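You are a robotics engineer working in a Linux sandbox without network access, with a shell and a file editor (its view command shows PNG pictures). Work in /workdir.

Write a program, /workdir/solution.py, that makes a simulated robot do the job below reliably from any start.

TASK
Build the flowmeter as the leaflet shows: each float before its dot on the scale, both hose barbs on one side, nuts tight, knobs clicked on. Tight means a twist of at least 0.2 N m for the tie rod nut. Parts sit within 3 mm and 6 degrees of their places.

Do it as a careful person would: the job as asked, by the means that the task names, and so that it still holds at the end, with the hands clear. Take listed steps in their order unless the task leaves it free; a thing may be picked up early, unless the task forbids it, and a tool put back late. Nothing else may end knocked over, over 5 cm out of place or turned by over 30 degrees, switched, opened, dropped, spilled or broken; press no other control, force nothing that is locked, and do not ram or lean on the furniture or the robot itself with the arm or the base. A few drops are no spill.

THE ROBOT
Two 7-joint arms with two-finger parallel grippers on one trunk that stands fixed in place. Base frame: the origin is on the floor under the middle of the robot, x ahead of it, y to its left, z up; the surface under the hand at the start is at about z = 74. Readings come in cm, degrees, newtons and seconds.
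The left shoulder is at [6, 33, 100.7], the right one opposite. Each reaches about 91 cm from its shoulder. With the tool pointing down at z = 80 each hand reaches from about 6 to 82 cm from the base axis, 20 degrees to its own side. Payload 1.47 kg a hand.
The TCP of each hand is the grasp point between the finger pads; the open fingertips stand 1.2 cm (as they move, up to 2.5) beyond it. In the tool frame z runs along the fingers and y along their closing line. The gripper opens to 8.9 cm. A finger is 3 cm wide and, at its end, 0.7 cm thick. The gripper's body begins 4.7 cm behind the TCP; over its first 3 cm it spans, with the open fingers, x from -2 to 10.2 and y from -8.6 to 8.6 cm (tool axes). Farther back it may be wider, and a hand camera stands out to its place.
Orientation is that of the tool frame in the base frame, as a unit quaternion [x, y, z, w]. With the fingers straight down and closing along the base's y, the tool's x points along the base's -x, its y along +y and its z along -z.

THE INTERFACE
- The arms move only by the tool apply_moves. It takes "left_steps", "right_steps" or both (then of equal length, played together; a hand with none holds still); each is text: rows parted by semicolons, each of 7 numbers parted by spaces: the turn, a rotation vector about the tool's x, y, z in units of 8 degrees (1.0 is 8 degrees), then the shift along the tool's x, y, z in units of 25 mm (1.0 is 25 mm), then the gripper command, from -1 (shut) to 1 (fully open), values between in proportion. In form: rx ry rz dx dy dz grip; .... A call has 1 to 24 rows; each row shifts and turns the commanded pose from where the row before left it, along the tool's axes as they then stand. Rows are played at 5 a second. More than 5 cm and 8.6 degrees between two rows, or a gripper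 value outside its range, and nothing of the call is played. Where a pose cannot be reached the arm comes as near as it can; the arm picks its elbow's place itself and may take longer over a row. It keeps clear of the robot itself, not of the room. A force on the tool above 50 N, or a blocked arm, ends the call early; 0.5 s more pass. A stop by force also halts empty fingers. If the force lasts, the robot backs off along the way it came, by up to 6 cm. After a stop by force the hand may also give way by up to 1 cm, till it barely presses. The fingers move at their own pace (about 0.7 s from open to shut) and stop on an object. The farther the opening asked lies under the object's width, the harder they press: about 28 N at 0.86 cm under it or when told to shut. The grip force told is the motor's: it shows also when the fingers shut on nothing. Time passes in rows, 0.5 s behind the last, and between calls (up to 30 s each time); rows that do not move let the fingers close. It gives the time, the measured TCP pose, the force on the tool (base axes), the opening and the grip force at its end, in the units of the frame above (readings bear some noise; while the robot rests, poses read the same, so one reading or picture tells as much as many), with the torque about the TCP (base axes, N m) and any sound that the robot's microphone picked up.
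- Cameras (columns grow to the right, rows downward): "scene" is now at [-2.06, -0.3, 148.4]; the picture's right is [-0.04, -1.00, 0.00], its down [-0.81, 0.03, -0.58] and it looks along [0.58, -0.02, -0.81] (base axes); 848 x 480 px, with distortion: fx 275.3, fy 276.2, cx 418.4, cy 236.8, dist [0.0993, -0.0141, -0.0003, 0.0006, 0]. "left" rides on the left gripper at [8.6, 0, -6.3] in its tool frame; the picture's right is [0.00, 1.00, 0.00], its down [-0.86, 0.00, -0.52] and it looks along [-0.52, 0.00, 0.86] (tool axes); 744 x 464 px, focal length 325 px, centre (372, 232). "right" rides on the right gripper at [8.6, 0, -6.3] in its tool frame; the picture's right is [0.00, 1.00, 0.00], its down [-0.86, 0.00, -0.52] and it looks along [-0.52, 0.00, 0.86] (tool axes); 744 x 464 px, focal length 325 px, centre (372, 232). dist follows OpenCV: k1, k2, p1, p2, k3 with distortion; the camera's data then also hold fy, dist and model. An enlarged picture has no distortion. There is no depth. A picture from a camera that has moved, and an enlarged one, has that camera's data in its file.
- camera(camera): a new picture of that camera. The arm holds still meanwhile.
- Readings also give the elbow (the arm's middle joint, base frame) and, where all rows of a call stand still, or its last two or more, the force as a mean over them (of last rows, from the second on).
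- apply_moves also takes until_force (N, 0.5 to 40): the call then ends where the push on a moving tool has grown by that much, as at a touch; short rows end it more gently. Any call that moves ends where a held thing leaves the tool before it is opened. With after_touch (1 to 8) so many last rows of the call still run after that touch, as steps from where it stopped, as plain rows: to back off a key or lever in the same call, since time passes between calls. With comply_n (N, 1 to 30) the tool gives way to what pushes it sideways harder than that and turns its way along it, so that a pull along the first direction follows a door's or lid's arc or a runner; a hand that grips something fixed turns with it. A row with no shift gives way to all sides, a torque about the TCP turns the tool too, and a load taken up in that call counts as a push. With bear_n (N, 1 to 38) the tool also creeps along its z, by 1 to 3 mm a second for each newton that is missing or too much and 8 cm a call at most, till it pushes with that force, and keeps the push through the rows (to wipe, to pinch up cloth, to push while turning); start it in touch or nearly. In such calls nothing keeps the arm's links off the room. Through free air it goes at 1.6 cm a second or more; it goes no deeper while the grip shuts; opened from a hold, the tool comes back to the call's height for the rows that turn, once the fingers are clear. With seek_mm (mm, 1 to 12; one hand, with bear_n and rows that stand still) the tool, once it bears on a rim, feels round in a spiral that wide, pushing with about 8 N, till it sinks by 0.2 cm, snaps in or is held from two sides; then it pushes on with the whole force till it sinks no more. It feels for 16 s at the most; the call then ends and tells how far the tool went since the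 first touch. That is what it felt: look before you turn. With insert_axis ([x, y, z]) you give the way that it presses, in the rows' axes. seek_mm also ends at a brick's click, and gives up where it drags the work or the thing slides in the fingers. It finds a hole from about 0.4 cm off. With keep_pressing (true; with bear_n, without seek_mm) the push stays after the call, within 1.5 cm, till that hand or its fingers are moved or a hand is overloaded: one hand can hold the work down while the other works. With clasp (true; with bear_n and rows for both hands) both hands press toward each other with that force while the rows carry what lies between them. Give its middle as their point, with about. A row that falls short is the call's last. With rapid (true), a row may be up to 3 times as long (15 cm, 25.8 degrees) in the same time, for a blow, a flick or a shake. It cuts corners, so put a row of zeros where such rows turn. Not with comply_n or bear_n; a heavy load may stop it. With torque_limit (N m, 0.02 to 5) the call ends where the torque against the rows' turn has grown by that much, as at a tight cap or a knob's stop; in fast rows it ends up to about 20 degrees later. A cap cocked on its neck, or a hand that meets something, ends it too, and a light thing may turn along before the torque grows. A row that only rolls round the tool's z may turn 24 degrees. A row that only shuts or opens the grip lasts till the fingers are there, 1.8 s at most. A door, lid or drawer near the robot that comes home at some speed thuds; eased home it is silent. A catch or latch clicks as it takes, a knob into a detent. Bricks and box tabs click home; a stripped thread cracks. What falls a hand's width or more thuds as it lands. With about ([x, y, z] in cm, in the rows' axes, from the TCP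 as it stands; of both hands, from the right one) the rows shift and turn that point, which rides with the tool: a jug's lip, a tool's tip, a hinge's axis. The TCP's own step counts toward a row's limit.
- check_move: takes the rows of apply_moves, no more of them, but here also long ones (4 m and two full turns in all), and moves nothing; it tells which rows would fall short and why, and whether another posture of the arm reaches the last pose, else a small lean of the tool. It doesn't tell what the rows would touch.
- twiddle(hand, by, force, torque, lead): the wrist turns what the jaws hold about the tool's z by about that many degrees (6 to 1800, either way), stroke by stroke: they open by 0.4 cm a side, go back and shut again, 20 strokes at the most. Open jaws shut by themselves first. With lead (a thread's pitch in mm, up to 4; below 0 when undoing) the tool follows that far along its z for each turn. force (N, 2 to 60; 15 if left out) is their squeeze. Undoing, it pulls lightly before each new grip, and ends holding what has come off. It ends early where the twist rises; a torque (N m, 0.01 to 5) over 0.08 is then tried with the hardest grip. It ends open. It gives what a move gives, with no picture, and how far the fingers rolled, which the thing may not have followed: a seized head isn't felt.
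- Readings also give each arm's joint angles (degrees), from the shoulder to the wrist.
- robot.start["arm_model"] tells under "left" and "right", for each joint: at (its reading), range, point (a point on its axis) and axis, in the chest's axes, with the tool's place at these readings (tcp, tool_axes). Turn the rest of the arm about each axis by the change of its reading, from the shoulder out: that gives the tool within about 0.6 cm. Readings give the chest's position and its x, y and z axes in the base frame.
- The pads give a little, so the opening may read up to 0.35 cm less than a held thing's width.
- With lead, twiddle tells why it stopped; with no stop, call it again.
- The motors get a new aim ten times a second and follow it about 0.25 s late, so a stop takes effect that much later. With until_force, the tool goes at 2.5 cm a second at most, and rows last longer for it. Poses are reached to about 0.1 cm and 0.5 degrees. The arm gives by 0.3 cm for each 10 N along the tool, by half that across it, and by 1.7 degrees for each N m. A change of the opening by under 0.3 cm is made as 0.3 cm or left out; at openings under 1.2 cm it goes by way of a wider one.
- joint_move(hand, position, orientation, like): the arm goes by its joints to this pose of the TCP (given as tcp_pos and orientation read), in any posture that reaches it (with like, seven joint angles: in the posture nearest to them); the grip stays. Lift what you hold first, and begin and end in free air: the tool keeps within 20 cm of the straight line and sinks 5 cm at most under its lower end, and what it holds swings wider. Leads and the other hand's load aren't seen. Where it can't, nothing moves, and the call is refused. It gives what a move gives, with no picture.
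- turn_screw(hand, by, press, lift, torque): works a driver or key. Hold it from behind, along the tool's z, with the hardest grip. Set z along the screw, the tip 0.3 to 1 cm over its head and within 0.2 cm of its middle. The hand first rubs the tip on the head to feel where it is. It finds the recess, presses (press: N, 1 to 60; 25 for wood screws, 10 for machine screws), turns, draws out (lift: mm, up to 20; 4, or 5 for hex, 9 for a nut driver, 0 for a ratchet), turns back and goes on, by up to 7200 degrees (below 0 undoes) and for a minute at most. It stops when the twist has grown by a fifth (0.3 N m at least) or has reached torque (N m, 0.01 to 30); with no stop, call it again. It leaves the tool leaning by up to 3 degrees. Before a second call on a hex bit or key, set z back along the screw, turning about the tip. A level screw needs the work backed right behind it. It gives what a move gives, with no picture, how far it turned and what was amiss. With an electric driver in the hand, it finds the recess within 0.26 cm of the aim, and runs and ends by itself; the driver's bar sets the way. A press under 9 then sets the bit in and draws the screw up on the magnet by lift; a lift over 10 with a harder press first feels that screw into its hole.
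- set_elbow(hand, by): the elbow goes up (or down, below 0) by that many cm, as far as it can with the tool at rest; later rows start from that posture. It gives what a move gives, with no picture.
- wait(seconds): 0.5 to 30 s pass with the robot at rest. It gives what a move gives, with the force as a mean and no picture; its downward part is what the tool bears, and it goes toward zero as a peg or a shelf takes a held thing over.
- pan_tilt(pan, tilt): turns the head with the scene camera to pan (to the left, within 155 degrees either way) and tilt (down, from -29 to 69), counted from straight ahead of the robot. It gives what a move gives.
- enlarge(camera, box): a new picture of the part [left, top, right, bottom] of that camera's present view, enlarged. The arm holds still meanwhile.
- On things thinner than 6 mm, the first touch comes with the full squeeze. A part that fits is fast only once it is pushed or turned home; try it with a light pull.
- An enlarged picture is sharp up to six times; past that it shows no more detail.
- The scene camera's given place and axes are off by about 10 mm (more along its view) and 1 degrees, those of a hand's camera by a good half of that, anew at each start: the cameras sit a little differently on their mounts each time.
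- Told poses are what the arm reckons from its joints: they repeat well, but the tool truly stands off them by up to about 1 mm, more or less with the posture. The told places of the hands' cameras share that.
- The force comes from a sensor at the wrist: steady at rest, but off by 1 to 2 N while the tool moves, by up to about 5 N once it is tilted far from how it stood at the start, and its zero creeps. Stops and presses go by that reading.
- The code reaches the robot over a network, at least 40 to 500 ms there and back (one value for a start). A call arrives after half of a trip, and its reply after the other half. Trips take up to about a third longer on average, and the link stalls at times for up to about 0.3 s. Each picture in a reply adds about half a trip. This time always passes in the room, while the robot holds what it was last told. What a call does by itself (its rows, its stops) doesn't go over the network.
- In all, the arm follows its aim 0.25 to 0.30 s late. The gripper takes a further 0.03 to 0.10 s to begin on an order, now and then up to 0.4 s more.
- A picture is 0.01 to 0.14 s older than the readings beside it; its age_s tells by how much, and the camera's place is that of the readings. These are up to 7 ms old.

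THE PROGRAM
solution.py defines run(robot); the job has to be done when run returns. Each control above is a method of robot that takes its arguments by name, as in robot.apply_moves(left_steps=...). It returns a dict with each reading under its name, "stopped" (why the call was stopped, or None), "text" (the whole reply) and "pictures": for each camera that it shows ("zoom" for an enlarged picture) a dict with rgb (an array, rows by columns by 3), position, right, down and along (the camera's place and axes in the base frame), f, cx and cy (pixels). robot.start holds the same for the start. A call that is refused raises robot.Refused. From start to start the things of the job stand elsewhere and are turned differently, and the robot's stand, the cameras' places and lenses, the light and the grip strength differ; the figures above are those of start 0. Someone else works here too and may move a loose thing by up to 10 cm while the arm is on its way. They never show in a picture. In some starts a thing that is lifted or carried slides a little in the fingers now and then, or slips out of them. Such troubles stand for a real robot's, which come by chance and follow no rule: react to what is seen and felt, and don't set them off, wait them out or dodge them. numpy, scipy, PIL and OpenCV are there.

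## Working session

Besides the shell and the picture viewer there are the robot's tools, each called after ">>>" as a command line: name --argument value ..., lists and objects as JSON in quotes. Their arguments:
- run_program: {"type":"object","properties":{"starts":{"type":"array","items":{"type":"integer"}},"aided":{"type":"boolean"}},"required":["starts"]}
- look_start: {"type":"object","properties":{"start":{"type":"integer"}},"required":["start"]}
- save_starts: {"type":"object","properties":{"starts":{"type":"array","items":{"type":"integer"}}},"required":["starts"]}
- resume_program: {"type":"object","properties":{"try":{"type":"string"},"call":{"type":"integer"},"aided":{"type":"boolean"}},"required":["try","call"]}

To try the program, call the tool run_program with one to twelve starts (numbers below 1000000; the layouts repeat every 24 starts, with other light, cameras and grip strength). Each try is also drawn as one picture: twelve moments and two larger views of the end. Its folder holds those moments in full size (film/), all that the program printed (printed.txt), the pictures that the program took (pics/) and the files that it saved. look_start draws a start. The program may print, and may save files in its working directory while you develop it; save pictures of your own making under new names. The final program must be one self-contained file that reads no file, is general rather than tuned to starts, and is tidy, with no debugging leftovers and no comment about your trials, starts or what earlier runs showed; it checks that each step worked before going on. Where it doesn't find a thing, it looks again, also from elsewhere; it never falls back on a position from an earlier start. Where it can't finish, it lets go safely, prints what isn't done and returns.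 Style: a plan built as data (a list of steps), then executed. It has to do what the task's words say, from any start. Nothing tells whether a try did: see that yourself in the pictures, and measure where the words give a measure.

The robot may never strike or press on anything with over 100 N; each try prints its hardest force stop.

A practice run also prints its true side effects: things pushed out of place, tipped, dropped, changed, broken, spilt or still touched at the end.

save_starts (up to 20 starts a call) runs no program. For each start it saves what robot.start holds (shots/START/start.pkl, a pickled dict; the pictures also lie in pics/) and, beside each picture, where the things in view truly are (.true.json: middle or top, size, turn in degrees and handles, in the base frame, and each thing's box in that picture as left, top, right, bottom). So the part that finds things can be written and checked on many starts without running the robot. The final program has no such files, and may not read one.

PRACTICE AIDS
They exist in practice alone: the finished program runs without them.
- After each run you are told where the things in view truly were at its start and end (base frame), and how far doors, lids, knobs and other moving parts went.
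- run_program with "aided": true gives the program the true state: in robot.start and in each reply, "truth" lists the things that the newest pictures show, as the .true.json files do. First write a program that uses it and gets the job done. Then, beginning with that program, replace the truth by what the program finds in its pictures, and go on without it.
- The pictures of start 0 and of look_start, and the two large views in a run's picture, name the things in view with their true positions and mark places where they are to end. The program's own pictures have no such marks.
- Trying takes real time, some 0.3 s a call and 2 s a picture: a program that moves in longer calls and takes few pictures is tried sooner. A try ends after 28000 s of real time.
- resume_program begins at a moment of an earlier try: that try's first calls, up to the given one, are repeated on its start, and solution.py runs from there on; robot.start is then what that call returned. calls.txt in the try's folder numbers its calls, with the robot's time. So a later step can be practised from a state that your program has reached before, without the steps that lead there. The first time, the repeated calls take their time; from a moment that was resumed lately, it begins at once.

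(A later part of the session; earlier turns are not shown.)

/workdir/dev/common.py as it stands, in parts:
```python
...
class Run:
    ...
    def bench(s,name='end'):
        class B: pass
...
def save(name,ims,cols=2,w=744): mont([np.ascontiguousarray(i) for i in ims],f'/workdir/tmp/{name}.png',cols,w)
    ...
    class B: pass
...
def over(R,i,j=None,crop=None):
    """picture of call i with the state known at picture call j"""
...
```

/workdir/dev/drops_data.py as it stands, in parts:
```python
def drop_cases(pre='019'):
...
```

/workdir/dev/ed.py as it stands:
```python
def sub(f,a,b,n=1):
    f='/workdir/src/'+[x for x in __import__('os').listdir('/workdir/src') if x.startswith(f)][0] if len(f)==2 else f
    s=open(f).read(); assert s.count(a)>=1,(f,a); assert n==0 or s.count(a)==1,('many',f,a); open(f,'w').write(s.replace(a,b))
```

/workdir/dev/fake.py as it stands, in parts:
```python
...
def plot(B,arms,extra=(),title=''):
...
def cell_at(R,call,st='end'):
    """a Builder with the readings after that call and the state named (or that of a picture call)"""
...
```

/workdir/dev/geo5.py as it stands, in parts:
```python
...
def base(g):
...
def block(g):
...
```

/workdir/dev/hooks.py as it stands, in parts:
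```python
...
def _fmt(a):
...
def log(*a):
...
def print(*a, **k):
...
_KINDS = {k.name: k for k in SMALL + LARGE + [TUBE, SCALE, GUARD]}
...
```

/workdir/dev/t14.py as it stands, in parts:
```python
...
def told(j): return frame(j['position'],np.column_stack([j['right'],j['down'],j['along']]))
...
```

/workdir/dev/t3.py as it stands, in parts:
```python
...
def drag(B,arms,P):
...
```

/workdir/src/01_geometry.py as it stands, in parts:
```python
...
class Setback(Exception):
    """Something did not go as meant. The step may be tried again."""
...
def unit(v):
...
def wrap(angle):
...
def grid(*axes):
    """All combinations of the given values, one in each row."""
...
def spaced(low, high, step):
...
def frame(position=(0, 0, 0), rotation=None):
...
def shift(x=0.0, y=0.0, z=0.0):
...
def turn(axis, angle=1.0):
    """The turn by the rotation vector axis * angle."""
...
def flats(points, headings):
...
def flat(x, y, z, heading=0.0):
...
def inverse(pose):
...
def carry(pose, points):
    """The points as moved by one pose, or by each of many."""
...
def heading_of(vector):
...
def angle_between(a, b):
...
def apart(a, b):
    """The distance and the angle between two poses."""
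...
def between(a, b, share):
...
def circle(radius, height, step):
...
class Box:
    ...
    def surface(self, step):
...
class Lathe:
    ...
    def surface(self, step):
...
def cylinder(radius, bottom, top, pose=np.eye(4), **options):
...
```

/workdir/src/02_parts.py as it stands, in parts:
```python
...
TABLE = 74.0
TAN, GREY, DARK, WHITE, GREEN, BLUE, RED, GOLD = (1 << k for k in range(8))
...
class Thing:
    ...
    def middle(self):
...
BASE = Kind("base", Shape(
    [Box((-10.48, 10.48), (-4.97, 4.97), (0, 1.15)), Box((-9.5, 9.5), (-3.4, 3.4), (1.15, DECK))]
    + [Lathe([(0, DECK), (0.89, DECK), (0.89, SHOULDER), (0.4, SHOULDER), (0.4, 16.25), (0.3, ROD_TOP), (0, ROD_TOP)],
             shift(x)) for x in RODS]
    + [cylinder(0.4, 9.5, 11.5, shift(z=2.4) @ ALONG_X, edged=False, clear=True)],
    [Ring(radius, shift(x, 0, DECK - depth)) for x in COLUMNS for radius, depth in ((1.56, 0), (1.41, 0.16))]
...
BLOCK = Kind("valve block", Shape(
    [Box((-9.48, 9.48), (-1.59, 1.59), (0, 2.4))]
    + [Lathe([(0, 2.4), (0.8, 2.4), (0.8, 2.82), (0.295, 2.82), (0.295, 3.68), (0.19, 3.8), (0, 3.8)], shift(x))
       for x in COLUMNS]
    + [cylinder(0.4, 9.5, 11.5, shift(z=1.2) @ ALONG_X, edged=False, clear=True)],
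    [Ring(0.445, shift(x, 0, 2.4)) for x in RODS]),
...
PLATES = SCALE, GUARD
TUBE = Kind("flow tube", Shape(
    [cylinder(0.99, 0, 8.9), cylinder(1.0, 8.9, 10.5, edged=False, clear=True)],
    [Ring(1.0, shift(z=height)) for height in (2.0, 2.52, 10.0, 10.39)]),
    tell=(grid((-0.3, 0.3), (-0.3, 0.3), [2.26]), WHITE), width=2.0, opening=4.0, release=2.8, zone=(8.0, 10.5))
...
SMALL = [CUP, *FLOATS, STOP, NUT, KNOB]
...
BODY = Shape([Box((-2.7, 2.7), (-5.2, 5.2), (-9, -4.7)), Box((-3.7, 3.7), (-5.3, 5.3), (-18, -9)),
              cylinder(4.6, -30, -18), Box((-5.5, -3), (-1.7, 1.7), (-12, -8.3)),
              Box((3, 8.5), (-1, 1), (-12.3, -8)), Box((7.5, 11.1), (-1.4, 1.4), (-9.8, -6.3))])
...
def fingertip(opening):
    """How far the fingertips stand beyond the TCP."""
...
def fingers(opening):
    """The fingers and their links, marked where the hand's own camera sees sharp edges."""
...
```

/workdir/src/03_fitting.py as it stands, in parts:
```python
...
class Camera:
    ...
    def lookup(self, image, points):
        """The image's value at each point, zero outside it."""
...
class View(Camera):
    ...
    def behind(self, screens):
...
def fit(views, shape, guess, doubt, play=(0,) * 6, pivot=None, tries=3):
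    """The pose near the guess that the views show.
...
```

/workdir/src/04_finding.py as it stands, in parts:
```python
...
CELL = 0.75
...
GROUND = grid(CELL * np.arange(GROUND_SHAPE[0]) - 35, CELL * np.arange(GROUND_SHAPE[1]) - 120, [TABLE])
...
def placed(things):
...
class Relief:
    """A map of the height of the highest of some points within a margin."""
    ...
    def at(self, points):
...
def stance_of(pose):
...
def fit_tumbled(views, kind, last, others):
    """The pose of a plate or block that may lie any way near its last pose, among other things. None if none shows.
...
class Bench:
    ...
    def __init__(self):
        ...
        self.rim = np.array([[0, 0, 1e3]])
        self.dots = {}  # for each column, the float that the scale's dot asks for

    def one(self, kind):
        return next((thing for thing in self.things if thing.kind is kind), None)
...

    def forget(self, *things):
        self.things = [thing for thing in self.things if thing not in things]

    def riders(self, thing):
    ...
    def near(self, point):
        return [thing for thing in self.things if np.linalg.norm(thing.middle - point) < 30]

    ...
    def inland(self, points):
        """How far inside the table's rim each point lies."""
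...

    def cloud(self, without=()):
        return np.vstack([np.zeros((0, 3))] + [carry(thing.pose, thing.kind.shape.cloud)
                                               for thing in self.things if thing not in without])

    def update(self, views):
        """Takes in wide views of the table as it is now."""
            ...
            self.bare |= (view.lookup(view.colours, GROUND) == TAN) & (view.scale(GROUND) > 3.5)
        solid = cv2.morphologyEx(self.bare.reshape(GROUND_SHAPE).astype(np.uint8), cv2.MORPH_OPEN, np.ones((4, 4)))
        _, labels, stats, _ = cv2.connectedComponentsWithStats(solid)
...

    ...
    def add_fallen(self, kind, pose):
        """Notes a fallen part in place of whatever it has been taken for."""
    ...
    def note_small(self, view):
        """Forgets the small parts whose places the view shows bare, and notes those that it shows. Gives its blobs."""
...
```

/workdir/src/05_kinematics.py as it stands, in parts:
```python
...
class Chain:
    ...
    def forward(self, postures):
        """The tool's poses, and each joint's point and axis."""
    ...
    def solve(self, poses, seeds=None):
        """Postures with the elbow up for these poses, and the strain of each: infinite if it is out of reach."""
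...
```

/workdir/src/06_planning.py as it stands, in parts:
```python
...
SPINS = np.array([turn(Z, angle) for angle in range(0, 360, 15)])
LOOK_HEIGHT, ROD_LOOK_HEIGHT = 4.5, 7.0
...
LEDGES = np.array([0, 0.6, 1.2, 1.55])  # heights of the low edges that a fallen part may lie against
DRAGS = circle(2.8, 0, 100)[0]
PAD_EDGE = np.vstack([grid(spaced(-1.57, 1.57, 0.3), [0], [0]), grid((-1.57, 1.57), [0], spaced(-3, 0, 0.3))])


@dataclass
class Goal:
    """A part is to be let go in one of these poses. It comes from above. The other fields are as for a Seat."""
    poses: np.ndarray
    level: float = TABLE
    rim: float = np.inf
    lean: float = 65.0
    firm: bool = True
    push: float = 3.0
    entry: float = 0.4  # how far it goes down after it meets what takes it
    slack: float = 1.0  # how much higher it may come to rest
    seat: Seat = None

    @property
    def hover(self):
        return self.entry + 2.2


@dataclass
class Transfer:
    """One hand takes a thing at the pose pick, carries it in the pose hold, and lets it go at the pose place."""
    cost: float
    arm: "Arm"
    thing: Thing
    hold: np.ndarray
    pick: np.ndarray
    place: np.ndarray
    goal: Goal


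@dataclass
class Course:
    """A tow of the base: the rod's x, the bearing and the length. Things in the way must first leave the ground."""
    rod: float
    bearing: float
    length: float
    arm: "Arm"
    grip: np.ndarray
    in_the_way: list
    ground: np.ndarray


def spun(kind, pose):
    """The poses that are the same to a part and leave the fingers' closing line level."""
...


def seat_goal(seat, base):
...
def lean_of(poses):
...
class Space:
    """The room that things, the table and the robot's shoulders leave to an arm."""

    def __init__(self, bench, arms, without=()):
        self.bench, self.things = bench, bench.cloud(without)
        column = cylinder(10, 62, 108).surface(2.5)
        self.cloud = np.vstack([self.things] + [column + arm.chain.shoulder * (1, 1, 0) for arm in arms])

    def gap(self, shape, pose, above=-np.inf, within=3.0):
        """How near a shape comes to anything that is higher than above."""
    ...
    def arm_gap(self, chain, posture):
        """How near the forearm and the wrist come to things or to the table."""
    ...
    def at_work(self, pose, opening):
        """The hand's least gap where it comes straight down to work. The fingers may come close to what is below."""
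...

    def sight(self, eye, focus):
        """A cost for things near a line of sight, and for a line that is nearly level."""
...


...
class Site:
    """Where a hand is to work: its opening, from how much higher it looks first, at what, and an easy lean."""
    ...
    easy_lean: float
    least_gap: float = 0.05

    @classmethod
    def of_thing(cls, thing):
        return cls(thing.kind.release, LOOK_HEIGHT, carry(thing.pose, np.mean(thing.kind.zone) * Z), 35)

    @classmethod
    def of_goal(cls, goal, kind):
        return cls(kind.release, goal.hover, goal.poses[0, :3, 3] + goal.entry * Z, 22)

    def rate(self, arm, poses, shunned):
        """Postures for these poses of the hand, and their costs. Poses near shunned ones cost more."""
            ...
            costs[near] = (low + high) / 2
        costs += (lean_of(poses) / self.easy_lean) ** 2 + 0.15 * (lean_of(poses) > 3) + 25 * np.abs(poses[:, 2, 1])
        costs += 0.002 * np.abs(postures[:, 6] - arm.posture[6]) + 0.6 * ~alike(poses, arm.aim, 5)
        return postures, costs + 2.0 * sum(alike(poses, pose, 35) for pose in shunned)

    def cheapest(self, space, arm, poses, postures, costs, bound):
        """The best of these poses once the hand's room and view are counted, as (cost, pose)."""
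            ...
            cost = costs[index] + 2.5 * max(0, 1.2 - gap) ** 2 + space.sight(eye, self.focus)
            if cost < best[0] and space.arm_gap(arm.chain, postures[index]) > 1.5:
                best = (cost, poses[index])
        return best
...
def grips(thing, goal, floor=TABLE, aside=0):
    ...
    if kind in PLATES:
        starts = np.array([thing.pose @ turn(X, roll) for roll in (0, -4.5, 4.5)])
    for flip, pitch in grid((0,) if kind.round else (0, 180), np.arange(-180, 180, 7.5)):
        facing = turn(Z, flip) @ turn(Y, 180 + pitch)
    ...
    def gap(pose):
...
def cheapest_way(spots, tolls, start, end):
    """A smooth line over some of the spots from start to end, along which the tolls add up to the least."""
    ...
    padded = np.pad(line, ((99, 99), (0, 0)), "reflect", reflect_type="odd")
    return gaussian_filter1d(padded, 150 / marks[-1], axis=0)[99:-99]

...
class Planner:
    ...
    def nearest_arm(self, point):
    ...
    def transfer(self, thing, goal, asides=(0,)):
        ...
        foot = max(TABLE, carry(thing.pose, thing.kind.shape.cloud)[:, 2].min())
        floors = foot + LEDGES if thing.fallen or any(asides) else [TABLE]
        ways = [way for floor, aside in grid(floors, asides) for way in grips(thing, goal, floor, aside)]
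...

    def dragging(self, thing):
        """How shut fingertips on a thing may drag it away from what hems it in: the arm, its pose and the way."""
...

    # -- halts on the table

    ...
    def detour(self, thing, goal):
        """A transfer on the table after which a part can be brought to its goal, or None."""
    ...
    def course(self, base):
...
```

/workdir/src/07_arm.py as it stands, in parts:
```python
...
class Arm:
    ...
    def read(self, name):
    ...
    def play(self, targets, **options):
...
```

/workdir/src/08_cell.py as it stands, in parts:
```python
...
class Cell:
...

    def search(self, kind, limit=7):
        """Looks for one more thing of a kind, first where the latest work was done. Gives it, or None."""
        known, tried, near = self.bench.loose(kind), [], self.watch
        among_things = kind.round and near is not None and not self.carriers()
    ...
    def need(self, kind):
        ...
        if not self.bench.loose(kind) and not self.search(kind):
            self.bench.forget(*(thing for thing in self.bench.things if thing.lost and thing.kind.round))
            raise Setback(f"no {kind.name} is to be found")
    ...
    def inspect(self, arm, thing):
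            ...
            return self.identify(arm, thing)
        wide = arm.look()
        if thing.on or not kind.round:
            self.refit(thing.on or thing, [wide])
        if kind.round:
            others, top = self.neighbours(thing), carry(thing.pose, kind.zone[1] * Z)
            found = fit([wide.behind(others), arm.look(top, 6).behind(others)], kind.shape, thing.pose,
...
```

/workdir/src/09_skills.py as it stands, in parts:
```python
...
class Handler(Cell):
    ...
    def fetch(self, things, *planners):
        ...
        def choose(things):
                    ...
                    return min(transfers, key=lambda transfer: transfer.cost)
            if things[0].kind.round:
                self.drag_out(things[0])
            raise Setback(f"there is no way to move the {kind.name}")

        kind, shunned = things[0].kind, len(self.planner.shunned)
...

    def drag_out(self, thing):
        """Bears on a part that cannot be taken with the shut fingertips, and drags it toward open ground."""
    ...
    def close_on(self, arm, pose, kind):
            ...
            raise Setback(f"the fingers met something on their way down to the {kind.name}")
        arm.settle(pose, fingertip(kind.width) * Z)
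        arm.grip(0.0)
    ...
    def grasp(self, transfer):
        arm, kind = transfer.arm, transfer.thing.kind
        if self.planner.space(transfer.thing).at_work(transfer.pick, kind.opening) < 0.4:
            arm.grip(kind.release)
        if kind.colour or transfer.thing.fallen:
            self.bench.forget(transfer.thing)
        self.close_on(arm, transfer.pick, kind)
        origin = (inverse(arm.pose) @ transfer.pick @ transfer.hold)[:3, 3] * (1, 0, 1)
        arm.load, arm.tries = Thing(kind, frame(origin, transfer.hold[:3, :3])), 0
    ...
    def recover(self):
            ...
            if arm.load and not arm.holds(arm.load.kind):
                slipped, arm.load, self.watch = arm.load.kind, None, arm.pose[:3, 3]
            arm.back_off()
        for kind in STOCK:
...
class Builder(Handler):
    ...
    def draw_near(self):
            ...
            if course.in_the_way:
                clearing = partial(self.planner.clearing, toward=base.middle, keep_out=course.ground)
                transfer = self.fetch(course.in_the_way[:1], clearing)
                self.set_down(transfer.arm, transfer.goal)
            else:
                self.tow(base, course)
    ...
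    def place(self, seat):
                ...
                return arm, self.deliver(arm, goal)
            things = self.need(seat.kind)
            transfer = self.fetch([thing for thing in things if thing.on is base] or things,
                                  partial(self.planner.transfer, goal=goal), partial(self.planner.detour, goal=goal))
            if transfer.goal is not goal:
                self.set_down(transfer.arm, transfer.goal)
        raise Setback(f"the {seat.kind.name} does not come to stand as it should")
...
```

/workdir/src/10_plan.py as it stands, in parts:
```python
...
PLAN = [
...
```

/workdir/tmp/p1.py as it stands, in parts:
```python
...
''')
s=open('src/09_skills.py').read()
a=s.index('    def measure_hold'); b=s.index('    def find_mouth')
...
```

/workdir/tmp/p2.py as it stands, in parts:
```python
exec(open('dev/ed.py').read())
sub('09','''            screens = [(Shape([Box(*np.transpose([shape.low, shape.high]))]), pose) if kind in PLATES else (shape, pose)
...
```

```bash
cd /workdir; cp -r src old/src_023; cat > /tmp/e.py <<'EOF'
exec(open('dev/ed.py').read())
# ---- 04
sub('04','''        self.dots = {}  # for each column, the float that the scale's dot asks for
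''','''        self.dots = {}  # for each column, the float that the scale's dot asks for
        self.last = {}  # for each kind, the pose in which one was last lost sight of
''')
sub('04','''    def forget(self, *things):
''','''    def forget(self, *things):
        self.last.update({thing.kind: thing.pose for thing in things})
''')
sub('04','np.linalg.norm(thing.middle - point) < 30]','np.linalg.norm(thing.middle - point) < 25 + thing.kind.shape.radius]')
sub('04','np.ones((4, 4)))','np.ones((5, 5)))')
sub('04','''    def cloud(self, without=()):
''','''    def edge_at(self, point):
        """The nearest place on the rim, as a level pose whose x points outward."""
        side = self.rim[np.argmax(self.rim @ (*point[:2], 1))]
        return flat(*point[:2], TABLE, heading_of(side)) @ shift(self.inland(point))

    def note_rim(self, view, edge):
        """Corrects the rim from a close view of a place on it. Tells how much farther out it is."""
        across = spaced(-4, 4, 0.1)
        seen = view.lookup(view.colours, carry(edge, grid(across, spaced(-9, 9, 1), [0]))).reshape(len(across), -1)
        usable = (seen > 0).all(0) & (seen[:10] == TAN).all(0) & (seen[-10:] != TAN).all(0)
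        if usable.sum() < 4:
            self.update([view])
            raise Setback("the table's edge is not where it seemed")
        beyond = np.median(across[(seen[:, usable] == TAN).sum(0)])
        self.rim[self.rim[:, :2] @ edge[:2, 0] > 0.95, 2] -= beyond
        return beyond

    def cloud(self, without=()):
''')
# ---- 06
sub('06','''DRAGS = circle(2.8, 0, 100)[0]
''','''DRAGS = circle(2.8, 0, 100)[0]
BRINK = 1.8  # how far inside the rim the middle of a plate lies that is to be scooped up
SPREAD = 7.0  # the opening with which the fingertips slide and turn a plate
''')
sub('06','''def spun(kind, pose):''','''@dataclass
class Stroke:
    """Fingertips bear on a thing in the pose start, and drag it through the motions."""
    arm: "Arm"
    start: np.ndarray
    opening: float
    motions: list


def slant(plate):
    """How far a plate's face is from upright."""
    return abs(angle_between(plate.pose[:3, 1], Z) - 90)


def lies_flat(thing):
    return thing.kind in PLATES and carry(thing.pose, thing.kind.shape.corners)[:, 2].max() < TABLE + 1


def spot_of(plate):
    """The place on the table under a lying plate's middle, as a level pose whose x points to the plate's top."""
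    return flat(*plate.middle[:2], TABLE, heading_of(plate.pose[:3, 2]))


def laid(plate, spot):
    """The pose of a lying plate on that spot."""
    face_up = turn(Y, 90) @ turn(Z, 90 * np.sign(plate.pose[2, 1]))
    return spot @ shift(z=plate.kind.width / 2) @ face_up @ frame(-plate.kind.shape.middle)


def scoop(plate, pick):
    """The opening, and two poses, that bring the fingers round the top of a fallen plate.

    On its further way to the pose pick the lower finger raises the plate, if that lies too flat to be held.
    """
    normal, top = pick[:3, 1] * np.sign(pick[2, 1]), plate.pose[:3, 2]
    raised = unit(top - normal * (top @ normal))
    steep = np.tan(np.radians(angle_between(raised, top)))
    under = frame(plate.kind.shape.high[2] * (top - raised) + 1.5 * steep * normal) @ pick
    return plate.kind.opening + 2.2 * steep, [frame(3.5 * raised) @ under, under]


def spun(kind, pose):''')
sub('06','''        column = cylinder(10, 62, 108).surface(2.5)
        self.cloud = np.vstack([self.things] + [column + arm.chain.shoulder * (1, 1, 0) for arm in arms])
''','''        column, feet = cylinder(10, 62, 108).surface(2.5), [arm.chain.shoulder * (1, 1, 0) for arm in arms]
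        neck = cylinder(4, 62, 150).surface(2.5) + np.mean(feet, axis=0) - 10 * X
        self.robot = np.vstack([column + foot for foot in feet] + [neck])
        self.cloud = np.vstack([self.things, self.robot])
''')
sub('06',"the table and the robot's shoulders leave","the table and the robot's trunk leave")
sub('06','''    def sight(self, eye, focus):''','''    def lets_scoop(self, plate, chain, posture, pick):
        """Whether the fingers can get round the top of a fallen plate. Beyond the rim they may go below the table."""
        opening, poses = scoop(plate, pick)
        postures, strain = chain.solve(poses, posture)
        points, wrists = carry(poses[1], fingers(round(opening, 1)).cloud), chain.forward(postures)[1][:, 4]
        return (np.isfinite(strain).all() and cKDTree(self.robot).query(wrists)[0].min() > 8
                and ((points[:, 2] > TABLE + 0.1) | (self.bench.inland(points) < -0.6)).all()
                and all(self.gap(fingers(round(opening, 1)), pose, TABLE) > 0.05 and self.gap(BODY, pose, TABLE) > 0.6
                        for pose in (*poses, between(poses[1], pick, 0.5))))

    def sight(self, eye, focus):''')
sub('06','''    least_gap: float = 0.05

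    @classmethod
    def of_thing(cls, thing):
        return cls(thing.kind.release, LOOK_HEIGHT, carry(thing.pose, np.mean(thing.kind.zone) * Z), 35)
''','''    least_gap: float = 0.05
    plate: Thing = None  # the fallen plate that is to be taken there

    @classmethod
    def of_thing(cls, thing):
        return cls(thing.kind.release, LOOK_HEIGHT, carry(thing.pose, np.mean(thing.kind.zone) * Z), 35,
                   plate=thing if thing.fallen and thing.kind in PLATES else None)
''')
sub('06','''        costs += (lean_of(poses) / self.easy_lean) ** 2 + 0.15 * (lean_of(poses) > 3) + 25 * np.abs(poses[:, 2, 1])
''','''        costs += (lean_of(poses) / self.easy_lean) ** 2 + 0.15 * (lean_of(poses) > 3)
        costs += np.minimum(25 * np.abs(poses[:, 2, 1]), 6)
''')
sub('06','''            if cost < best[0] and space.arm_gap(arm.chain, postures[index]) > 1.5:
''','''            if cost < best[0] and space.arm_gap(arm.chain, postures[index]) > 1.5 and (
                    not self.plate or space.lets_scoop(self.plate, arm.chain, postures[index], poses[index])):
''')
sub('06','''        starts = np.array([thing.pose @ turn(X, roll) for roll in (0, -4.5, 4.5)])
''','''        raising = -np.sign(thing.pose[2, 1]) * np.unique(np.maximum(slant(thing) - np.array([45, 60]), 0))
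        starts = np.array([thing.pose @ turn(X, roll) for roll in (raising if thing.fallen else (0, -4.5, 4.5))])
''')
sub('06','gaussian_filter1d(padded, 150 / marks[-1], axis=0)','gaussian_filter1d(padded, 150 / max(marks[-1], 6), axis=0)')
sub('06','floors = foot + LEDGES if thing.fallen or any(asides) else [TABLE]','floors = foot + LEDGES if (thing.fallen or any(asides)) and thing.kind not in PLATES else [TABLE]')
s=open('src/06_planning.py').read()
a=s.index('    def dragging(self, thing):'); b=s.index('    # -- halts on the table')
s=s[:a]+'''    # -- dragging what cannot be taken

    def stroke(self, thing, tips, opening, motions, costs=0.0):
        """The best way to drag a thing through motions with the fingertips in one of the poses tips, or None."""
        space, poses = self.space(thing), tips @ shift(z=-fingertip(opening))
        space.cloud = np.vstack([space.cloud] + [carry(inverse(motion), space.cloud) for motion in motions])
        site, options = Site(opening, LOOK_HEIGHT, tips[0, :3, 3], 11), []
        for arm in self.arms:
            postures, total = site.rate(arm, poses, self.shunned)
            later = postures
            for motion in motions:
                later, strain = arm.chain.solve(motion @ poses, later)
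                total += strain / len(motions)
            options.append((*site.cheapest(space, arm, poses, postures, total + costs, 30.0), arm))
        _, pose, arm = min(options, key=lambda option: option[0])
        return None if pose is None else Stroke(arm, pose, opening, motions)

    def dragging(self, thing):
        """A stroke of the shut fingertips that drags a thing away from what hems it in, or None."""
        space, cloud, shape = self.space(thing), carry(thing.pose, thing.kind.shape.cloud), thing.kind.shape
        way = max(DRAGS * (1 if thing.kind.round else 2), key=lambda way: sum(
            space.gap(shape, frame(share * way) @ thing.pose, cloud[:, 2].min() + 0.2)
            for share in (0.1, 0.2, 0.4, 0.7, 1)) + min(8, self.bench.inland(thing.middle + way) - way @ way / 4) / 2)
        if thing.kind.round:
            spots, radius = thing.middle + np.outer((0, 0.4, 0.9), unit(way)), shape.high[0] + 0.1
        elif thing.kind is BLOCK:
            spots, radius = carry(thing.pose, grid((-6.3, 6.3), [0], [1.2])), 1.2
        elif slant(thing) > 45:
            downhill = unit(thing.pose[:3, 1] * (1, 1, 0)) * np.sign(thing.pose[2, 1])
            spots, radius = thing.middle + np.outer((3.3, 1.5, 0), downhill), 1.0
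        else:
            spots, radius = [cloud[cloud[:, 2] > cloud[:, 2].max() - 0.7].mean(0)], 1.0
        tips = np.concatenate([touching(spot[:2], cloud[np.linalg.norm((cloud - spot)[:, :2], axis=1) < radius, 2].max())
                               for spot in spots])
        return self.stroke(thing, tips, 0.0, [frame(way / 2), frame(way)], 2 * np.abs(tips[:, :3, 1] @ unit(way)))

    def rolling(self, block):
        """A stroke that tips the block off its side, by the edge that is nearest to its bottom, or None."""
        way = -unit(block.pose[:3, 2] * (1, 1, 0))
        edges = carry(block.pose, grid((-6.3, 6.3), [np.sign(block.pose[2, 1]) * block.kind.shape.high[1]], [0]))
        tips = np.concatenate([touching(edge[:2], edge[2], [0]) for edge in edges])
        tips[:, :3, 3] += np.outer(np.abs(way @ tips[:, :3, :2]) @ (1.57, 0.7) - 0.6, way)
        return self.stroke(block, tips, 0.0, [frame(1.5 * way), frame(3 * way)])

    def slide_tolls(self, plate, places):
        """What it costs a lying plate to pass over places, given as x, y and heading."""
        square = carry(flats(np.insert(places[:, :2], 2, TABLE, 1), places[:, 2]), grid(*[spaced(-5.4, 5.4, 1.8)] * 2, [0]))
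        small = [thing for thing in self.bench.things if thing.kind.colour or thing.kind is BLOCK]
        tolls = 1 + (np.maximum(7 - self.bench.inland(places), 0) / 3) ** 2
        for without, margin, toll in (([], 0.7, 2), (small, 0.5, 20), (small, 2.0, 0.4), (small, 4.0, 0.1)):
            tolls += toll * (Relief(self.bench.cloud([plate, *without]), margin).at(square) > TABLE + 0.1).sum(1)
        return tolls

    def brink(self, plate, goal):
        """The handiest spot at the rim from which a lying plate can be brought to a goal."""
        points = GROUND[np.abs(self.bench.inland(GROUND)) < CELL / 2][::4]
        spots = np.array([self.bench.edge_at(point) @ shift(-BRINK) @ turn(Z, skew)
                          for point in points for skew in (0, -25, 25, -45, 45)])
        start, was = place_of(spot_of(plate)), plate.pose
        ways = np.array([place_of(spot, start) for spot in spots]) - start
        tolls = self.slide_tolls(plate, (start + np.concatenate(np.multiply.outer(spaced(0, 1, 0.1), ways))))
        tolls = tolls.reshape(-1, len(spots))
        costs = np.minimum(tolls, 5).mean(0) * np.linalg.norm(ways * SLIDE_UNITS, axis=1) + 4 * tolls[-1]
        for _ in range(16):
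            best = np.argmin(costs)
            costs[np.linalg.norm((ways - ways[best]) * SLIDE_UNITS, axis=1) < 5] = np.inf
            plate.pose = laid(plate, spots[best])
            transfer, plate.pose = self.transfer(plate, goal), was
            if transfer:
                return spots[best]
        raise Setback(f"there is no place to scoop up the {plate.kind.name}")

    def slide_way(self, plate, brink):
        """The spots over which a lying plate is best slid to the brink."""
        start = place_of(spot_of(plate))
        ends = np.array([start, place_of(brink, start)]) * SLIDE_UNITS
        nodes = grid(*(np.arange(low, high, 2 * CELL) for low, high in
                       zip(ends.min(0) - (18, 18, 6), ends.max(0) + (18, 18, 6))))
        nodes = nodes[self.bench.inland(nodes) > BRINK]
        line = cheapest_way(nodes, self.slide_tolls(plate, nodes / SLIDE_UNITS), *ends) / SLIDE_UNITS
        return flats(np.insert(line[:, :2], 2, TABLE, 1), line[:, 2])

    def sliding(self, plate, way):
        """A stroke of the spread fingertips that takes a lying plate over the first part of its way, or None."""
        tips = touching(carry(way[0], -X)[:2], TABLE + plate.kind.width)
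        pace = np.hypot(*np.multiply(apart(way[0], way[1]), SLIDE_UNITS[1:]))
        strokes = (self.stroke(plate, tips, SPREAD, [way[round(index)] @ inverse(way[0]) for index in
                                                     spaced(0, 1, 0.2)[1:] * min(len(way) - 1, length / pace)])
                   for length in (11, 7, 4, 2))
        return next(filter(None, strokes), None)

'''+s[b:]
open('src/06_planning.py','w').write(s)
sub('06','''def laid(plate, spot):''','''def place_of(spot, near=(0, 0, 0)):
    """A spot's x, y and heading, this within half a turn of that of the place near."""
    return np.append(spot[:2, 3], near[2] + wrap(heading_of(spot[:3, 0]) - near[2]))


def laid(plate, spot):''')
sub('06','''def spun(kind, pose):''','''def touching(point, height, pitches=(0, 15, -15, 30, -30)):
    """Poses of the fingertips that point down at that place."""
    return np.concatenate([shift(*point, height) @ SPINS @ turn(Y, 180 + pitch) for pitch in pitches])


def spun(kind, pose):''')
sub('06','''SPREAD = 7.0  # the opening with which the fingertips slide and turn a plate
''','''SPREAD = 7.0  # the opening with which the fingertips slide and turn a plate
SLIDE_UNITS = np.array([1, 1, 1 / 7])  # what a cm along x or y and a degree count in a plate's way
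''')
# ---- 08
sub('08','''    def search(self, kind, limit=7):
        """Looks for one more thing of a kind, first where the latest work was done. Gives it, or None."""
''','''    def trace(self, kind):
        """Looks from side after side for a plate or the block around its last pose, until two fits agree."""
        last, views, before = self.bench.last[kind], [], None
        spot = np.append(carry(last, kind.shape.middle)[:2], TABLE + 18)
        for count in range(7):
            views.append(self.look_at(self.planner.nearest_arm(spot), spot, lambda ways: np.all(
                [angle_between(ways, back) > 30 for back in [-Z] + [view.eye - spot for view in views[-2:]]], axis=0)))
            found = count > 1 and fit_tumbled(views[-5:], kind, last, placed(self.bench.near(spot - 15 * Z)))
            log("trace", kind.name, found, found and carry(found.pose, kind.shape.middle), found and (round(angle_between(found.pose[:3, 2], Z)), round(heading_of(found.pose[:3, 0]))), told(self, kind)) if count > 1 else None  # DEV
            if found and found.support > 0.5:
                if before and max(np.divide(apart(before.pose, found.pose), (0.6, 5))) < 1:
                    return self.bench.add_fallen(kind, found.pose)
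                spot[:2], before = carry(found.pose, kind.shape.middle)[:2], found
        return None

    def search(self, kind, limit=7):
        """Looks for one more thing of a kind, first where the latest work was done. Gives it, or None."""
        if kind in (*PLATES, BLOCK) and not self.carriers():
            self.bench.forget(*(thing for thing in self.bench.things if thing.kind is kind and thing.fallen))
            with suppress(Setback):
                if kind in self.bench.last and not self.bench.one(kind) and (thing := self.trace(kind)):
                    return thing
''')
sub('08','if thing.lost and thing.kind.round))','if thing.lost and thing.kind in (*SMALL, BLOCK)))')
sub('08','''        wide = arm.look()
        if thing.on or not kind.round:
            self.refit(thing.on or thing, [wide])
        if kind.round:
''','''        if kind in PLATES and thing.fallen:
            return thing
        wide = arm.look()
        if thing.on or not (kind.round or thing.fallen):
            self.refit(thing.on or thing, [wide])
        if kind.round or thing.fallen:
''')
# ---- 09
sub('09','''            if things[0].kind.round:
                self.drag_out(things[0])
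            raise Setback(f"there is no way to move the {kind.name}")
''','''            if kind.round or things[0].fallen:
                self.drag_out(things[0])
            raise Setback(f"there was no way to take the {kind.name} as it lay")
''')
s=open('src/09_skills.py').read()
a=s.index('    def drag_out(self, thing):'); b=s.index('        arm.settle(pose, fingertip(kind.width) * Z)')
s=s[:a]+'''    def drag(self, thing, stroke):
        """Bears on a thing with the fingertips and drags it. It has then to be found anew."""
        arm = stroke.arm
        log("drag", thing.kind.name, arm.side, stroke.opening, stroke.start, stroke.motions[-1] @ stroke.start)  # DEV
        self.planner.shunned.append(stroke.start)
        self.travel(arm, shift(z=2.5) @ stroke.start, stroke.opening)
        thing.pose = stroke.motions[-1] @ thing.pose
        self.bench.forget(thing)
        self.watch = thing.middle
        if arm.feel(shift(z=-0.8) @ stroke.start, 3, 0.2):
            arm.play(arm.rows_along([motion @ arm.aim for motion in stroke.motions], 0.3),
                     bear_n=5 if thing.kind in PLATES else 3)
            arm.aim, arm.opening = arm.pose, arm.opening + 0.5
        arm.back_off()

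    def drag_out(self, thing):
        """Rolls the block upright, or drags a part that cannot be taken toward open ground."""
        thing.lost = True
        on_its_side = thing.kind is BLOCK and stance_of(thing.pose)
        stroke = on_its_side and self.planner.rolling(thing) or self.planner.dragging(thing)
        if not stroke:
            raise Setback(f"there is no way to get at the {thing.kind.name}")
        self.drag(thing, stroke)

    def move_aside(self, thing, toward, ground):
        """Takes a thing off the ground that is to be kept free."""
        transfer = self.fetch([thing], partial(self.planner.clearing, toward=toward, keep_out=ground))
        self.set_down(transfer.arm, transfer.goal)

    def slide_out(self, plate, goal):
        """Slides a plate that lies flat to the table's edge, stroke by stroke, until its top stands over."""
        plate.pose = laid(plate, spot_of(plate))
        brink, shape = self.planner.brink(plate, goal), plate.kind.shape
        edge = self.bench.edge_at(brink[:3, 3])
        view = self.look_at(self.planner.nearest_arm(edge[:3, 3]), carry(edge, 6 * Z), lambda ways: ways @ edge[:3, 0] < 0)
        self.bench.note_small(view)
        brink = frame(self.bench.note_rim(view.behind(placed(self.bench.things)), edge) * edge[:3, 0]) @ brink
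        log("brink", brink, edge)  # DEV
        for _ in range(12):
            if max(np.divide(apart(spot_of(plate), brink), (0.7, 7))) < 1:
                return
            way = self.planner.slide_way(plate, brink)
            ground = carry(way[::4], grid(*[spaced(-5.4, 5.4, 1.2)] * 2, [0])).reshape(-1, 3)
            swept = Relief(ground + Z, 0.6)
            if things := [thing for thing in self.bench.things if not thing.on and thing.kind in (*SMALL, BLOCK)
                          and swept.at(thing.middle) > TABLE]:
                self.move_aside(things[0], plate.middle, ground)
                continue
            stroke = self.planner.sliding(plate, way)
            if not stroke:
                self.drag_out(plate)
                break
            self.drag(plate, stroke)
            self.travel(stroke.arm, shift(z=8) @ stroke.arm.aim)
            view = stroke.arm.look().behind(placed(self.bench.near(plate.middle)))
            found = fit([view], shape, plate.pose, (2.5, 2.5, 0, 0, 0, 15), pivot=spot_of(plate))
            log("slid", found, inverse(spot_of(plate)) @ spot_of(replace(plate, pose=found.pose)), told(self, plate.kind))  # DEV
            if found.support < 0.5:
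                break
            plate = self.bench.add_fallen(plate.kind, found.pose)
        raise Setback(f"the {plate.kind.name} has not come to the table's edge")

    def close_on(self, arm, pose, kind, vias=()):
        """Comes to a pose, straight down or through the vias, and shuts the fingers on a thing of that kind."""
        self.planner.shunned.append(pose)
        opening, vias = arm.opening, vias or [shift(z=arm.perch - pose[2, 3] - 1) @ pose]
        arm.follow(vias[:1], step=1.5)
        if any(arm.feel(via, 6, 0.4) for via in (*vias[1:], pose)):
            raise Setback(f"the fingers met something on their way to the {kind.name}")
'''+s[b:]
open('src/09_skills.py','w').write(s)
sub('09','''        arm, kind = transfer.arm, transfer.thing.kind
        if self.planner.space(transfer.thing).at_work(transfer.pick, kind.opening) < 0.4:
            arm.grip(kind.release)
        if kind.colour or transfer.thing.fallen:
            self.bench.forget(transfer.thing)
        self.close_on(arm, transfer.pick, kind)
''','''        arm, kind, vias = transfer.arm, transfer.thing.kind, ()
        if kind in PLATES and transfer.thing.fallen:
            arm.opening, vias = scoop(transfer.thing, transfer.pick)
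        elif self.planner.space(transfer.thing).at_work(transfer.pick, kind.opening) < 0.4:
            arm.grip(kind.release)
        if kind is not TUBE or transfer.thing.fallen:
            self.bench.forget(transfer.thing)
        self.close_on(arm, transfer.pick, kind, vias)
''')
sub('09','''                slipped, arm.load, self.watch = arm.load.kind, None, arm.pose[:3, 3]
''','''                self.bench.last[arm.load.kind] = arm.pose @ arm.load.pose
                slipped, arm.load, self.watch = arm.load.kind, None, arm.pose[:3, 3]
''')
sub('09','''                clearing = partial(self.planner.clearing, toward=base.middle, keep_out=course.ground)
                transfer = self.fetch(course.in_the_way[:1], clearing)
                self.set_down(transfer.arm, transfer.goal)
''','''                self.move_aside(course.in_the_way[0], base.middle, course.ground)
''')
sub('09','''            things = self.need(seat.kind)
''','''            things = self.need(seat.kind)
            if lies_flat(things[0]) and not self.planner.transfer(things[0], goal):
                self.slide_out(things[0], goal)
                continue
''')
EOF
python /tmp/e.py; python build.py; cat dev/t3.py
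```

```text
2949 lines
exec(open('/workdir/dev/fake.py').read())
def drag(B,arms,P):
    base=B.one(BASE); out=[]
    for _ in range(14):
        r0=P.remoteness(base.pose); c=P.course(base)
        if not c: break
        if c.in_the_way:
            th=c.in_the_way[0]; p=P.clearing(th,base.middle,c.ground)
            if not p: out.append('NOCLEAR '+th.kind.name); break
            th.pose=p.place@p.hold; out.append('clear %s'%th.kind.name.split()[-1]); continue
        B.move(base,base.pose@tow(c.rod,c.bearing,c.length)); out.append('tow %d %s%.0f (%.0f->%.0f)'%(c.length,c.arm.side[0],lean_of(c.grip),r0,P.remoteness(base.pose)))
    return out
nodrag='nodrag' in sys.argv; lim=0 if 'all' in sys.argv else 4
for n in [int(a) for a in sys.argv[1:] if a.isdigit()]:
    B,arms=layout(n); P=Planner(B,arms); base=B.one(BASE); t0=time.time(); out=[] if nodrag else drag(B,arms,P)
    for step in PLAN:
        s=step.seat
        if not s: continue
        if not s.kind: s=replace(s,kind=FLOATS[COLUMNS.index(s.place[0])])
        g=seat_goal(s,base.pose); c=B.loose(s.kind)
        if not c: out.append(s.kind.name[:4]+':missing'); B.things.append(Thing(s.kind,base.pose@shift(*s.place),base,s)); continue
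        ps=[p for p in(P.transfer(t,g) for t in c) if p]; tag=''
        if ps: p=min(ps,key=lambda p:p.cost); th=p.thing
        else:
            th=c[0]; p=None
            for k in range(3):
                t=time.time(); d=P.detour(th,g)
                if not d: break
                tag+='[%s %.0f/%.0f %.1f %.0fs]'%(d.arm.side[0],lean_of(d.pick),lean_of(d.place),d.cost,time.time()-t); th.pose=shift(z=-.7*(not d.goal.firm))@d.place@d.hold; p=P.transfer(th,g)
                if p: break
        rt=''
        if p:
            a=p.arm; a.aim=shift(z=LOOK_HEIGHT)@p.pick; a.posture=a.chain.solve(a.aim)[0][0]; a.load=Thing(s.kind,p.hold)
            try: r=plan_route(P.space(th),a,shift(z=g.hover)@p.place,s.kind.width)
            except Setback: rt='NOROUTE'
            a.load=None
        if not p or tag or rt or p.cost>lim: out.append(step.name.replace('float stop','stop')+':'+tag+('%s %.0f/%.0f %.1f %s'%(p.arm.side[0],lean_of(p.pick),lean_of(p.place),p.cost,rt) if p else 'FAIL'))
        th.pose=base.pose@shift(*s.place); th.on=base; th.seat=s
    print(n,'%.0fs'%(time.time()-t0),' | '.join(out),flush=True)
```

```bash
cd /workdir; cat > dev/t21.py <<'EOF'
exec(open('/workdir/dev/fake.py').read()); exec(open('/workdir/dev/drops_data.py').read())
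C=drop_cases(); sel=list(map(int,sys.argv[1:])); ims=[]
F=pickle.load(open('tmp/tumbled.pkl','rb')) if os.path.exists('tmp/tumbled.pkl') else {}
for k,(R,name,s,calls,T) in enumerate(C):
    if sel and k not in sel: continue
    kind=_KINDS[s['kind']]; b=cell_at(R,s['span'][1],name); B,P=b.bench,b.planner
    for a in b.arms: a.load=None; a.aim=a.pose
    if k not in F:
        F[k]=fit_tumbled([R.view(c) for c in calls[:4]],kind,s['last'],placed(B.near(s['near']*(1,1,0)+TABLE*Z))).pose; pickle.dump(F,open('tmp/tumbled.pkl','wb'))
    th=B.add_fallen(kind,F[k]); goal=seat_goal(next(x.seat for x in PLAN if x.seat and x.seat.kind is kind),B.one(BASE).pose); t0=time.time(); out=[]; extra_=[]
    tr=P.transfer(th,goal) or P.detour(th,goal)
    if not tr and not lies_flat(th):
        st=kind is BLOCK and stance_of(th.pose) and P.rolling(th) or P.dragging(th)
        out.append('drag '+(st and '%s lean %.0f way %s'%(st.arm.side,lean_of(st.start),st.motions[-1][:2,3]) or 'NONE'))
        if st:
            extra_.append((kind.shape,th.pose.copy(),(255,150,0))); extra_.append((fingers(0),st.start,(0,150,0))); th.pose=st.motions[-1]@th.pose
            if kind in PLATES and slant(th)>45: th.pose=laid(th,spot_of(th))
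    if not tr and lies_flat(th):
        try:
            th.pose=laid(th,spot_of(th)); br=P.brink(th,goal); out.append('brink %s %.0fs'%(place_of(br),time.time()-t0))
            for _ in range(10):
                if max(np.divide(apart(spot_of(th),br),(.7,7)))<1: break
                way=P.slide_way(th,br); st=P.sliding(th,way); extra_.append((kind.shape,th.pose.copy(),(255,0,255)))
                ground = carry(way[::4], grid(*[spaced(-5.4, 5.4, 1.2)] * 2, [0])).reshape(-1, 3); sw=Relief(ground+Z,.6)
                hit=[t for t in B.things if not t.on and t.kind in (*SMALL,BLOCK) and sw.at(t.middle)>TABLE]
                if hit: out.append('sweeps %s'%[t.kind.name for t in hit]); B.forget(*hit)
                if not st: out.append('NOSTROKE'); break
                out.append('%s%.0f'%(st.arm.side[0],lean_of(st.start))); th.pose=st.motions[-1]@th.pose; a=st.arm; a.aim=st.motions[-1]@st.start
            tr=P.transfer(th,goal)
        except Setback as e: out.append(str(e))
    if tr: extra_+=[(fingers(2.0),tr.pick,(0,150,0)),(BODY,tr.pick,(0,150,0))]
    print(k,s['kind'],T['tilt'],'%.0fs'%(time.time()-t0),out,tr and _fmt(tr)[:60],tr and tr.goal is goal,flush=True)
    if out: ims.append(plot(B,b.arms,extra_+[(kind.shape,th.pose,(255,0,0))],str(k)))
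if ims: save('a',ims,3,600)
EOF
timeout 570 python dev/t21.py
```

```text
0 scale plate 0 1s [] right scale plate cost 3.5 lean 0/0 pick [45.252 -9.819 85.2 True
1 valve block 14 2s [] left valve block cost 5.5 lean 14/0 pick [41.681 -3.768 78.3 True
2 scale plate 0 2s [] right scale plate cost 7.9 lean 5/0 pick [49.837  5.225 87.1 True
3 valve block 16 4s ['drag left lean 0 way [-3.     0.006]'] None None
4 tube guard 0 2s [] right tube guard cost 6.4 lean 1/0 pick [47.317 -3.414 84.79 True
5 scale plate 0 1s [] right scale plate cost 4.6 lean 1/0 pick [56.441 -0.087 87.3 True
6 valve block 8 1s [] right valve block cost 5.4 lean 8/0 pick [44.52   2.912 78.6 True
7 scale plate 22 9s ['drag right lean 15 way [ 2.8  -4.85]'] None None
8 valve block 0 19s ['drag left lean 0 way [4.85 2.8 ]'] None None
9 scale plate 9 9s ['drag right lean 0 way [-4.85 -2.8 ]'] None None
10 valve block 5 1s [] right valve block cost 3.4 lean 5/0 pick [ 38.508 -10.66   7 True
11 tube guard 0 1s [] right tube guard cost 3.6 lean 1/0 pick [ 62.606 -33.422  85 True
12 scale plate 72 2s [] left scale plate cost 14.6 lean 49/22 pick [ 53.407 -13.91   True
13 scale plate 90 5s ['brink [  42.824  -23.228 -179.384] 4s', 'r0'] left scale plate cost 12.6 lean 45/8 pick [ 40.288 -21.192   True
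14 tube guard 97 8s ['drag right lean 0 way [2.8  4.85]', 'brink [  32.8   12.  -155. ] 4s', "sweeps ['knob']", 'r0', "sweeps ['valve block']", 'l0', 'r0'] right tube guard cost 12.1 lean 45/0 pick [29.737 12.668 81. True
15 scale plate 105 4s ['drag right lean 0 way [-5.6  0. ]', 'brink [  33.799  -32.938 -133.264] 2s', 'r0', 'r0'] right scale plate cost 14.0 lean 47/15 pick [ 31.036 -33.448 True
16 valve block 9 2s [] left valve block cost 5.6 lean 9/0 pick [45.204  8.524 77.01 True
17 scale plate 90 10s ['brink [  23.05  -35.25 -155.  ] 7s', 'r0', 'r0', 'l15'] right scale plate cost 17.3 lean 52/31 pick [ 21.594 -37.977 True
18 valve block 8 2s [] right valve block cost 6.0 lean 12/7 pick [ 47.867 -13.614   True
19 tube guard 21 5s ['drag right lean 0 way [-4.85  2.8 ]'] None None
20 scale plate 75 1s [] right scale plate cost 14.0 lean 51/15 pick [ 42.441 -57.299 True
21 valve block 90 0s ['drag right lean 0 way [ 2.125 -2.117]'] None None
22 tube guard 86 33s ['drag right lean 0 way [ 4.85 -2.8 ]', 'brink [  27.984  -37.487 -134.497] 13s', 'r15', 'r0', 'NOSTROKE'] None None
```

```bash
cd /workdir; time timeout 570 python dev/t21.py 7 8 9 14 17 22 23 24 25 26
```

```text
7 scale plate 22 8s ['drag right lean 15 way [ 2.8  -4.85]'] None None
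8 valve block 0 18s ['drag left lean 0 way [4.85 2.8 ]'] None None
9 scale plate 9 9s ['drag right lean 0 way [-4.85 -2.8 ]'] None None
14 tube guard 97 8s ['drag right lean 0 way [2.8  4.85]', 'brink [  32.8   12.  -155. ] 5s', "sweeps ['knob']", 'r0', "sweeps ['valve block']", 'l0', 'r0'] right tube guard cost 12.1 lean 45/0 pick [29.737 12.668 81. True
17 scale plate 90 10s ['brink [  23.05  -35.25 -155.  ] 7s', 'r0', 'r0', 'l15'] right scale plate cost 17.3 lean 52/31 pick [ 21.594 -37.977 True
22 tube guard 86 31s ['drag right lean 0 way [ 4.85 -2.8 ]', 'brink [  27.984  -37.487 -134.497] 11s', 'r15', 'r0', 'NOSTROKE'] None None
23 scale plate 90 10s ['drag right lean 0 way [-2.8  -4.85]', 'there is no place to scoop up the scale plate'] None None
24 valve block 0 1s [] right valve block cost 1.8 lean 0/0 pick [ 42.572 -11.629  7 True
25 scale plate 8 4s ['drag right lean 0 way [0.  5.6]'] None None
26 valve block 90 1s ['drag right lean 0 way [-1.412 -2.647]'] None None
real	3m7.435s
user	3m1.858s
sys	0m1.435s
```

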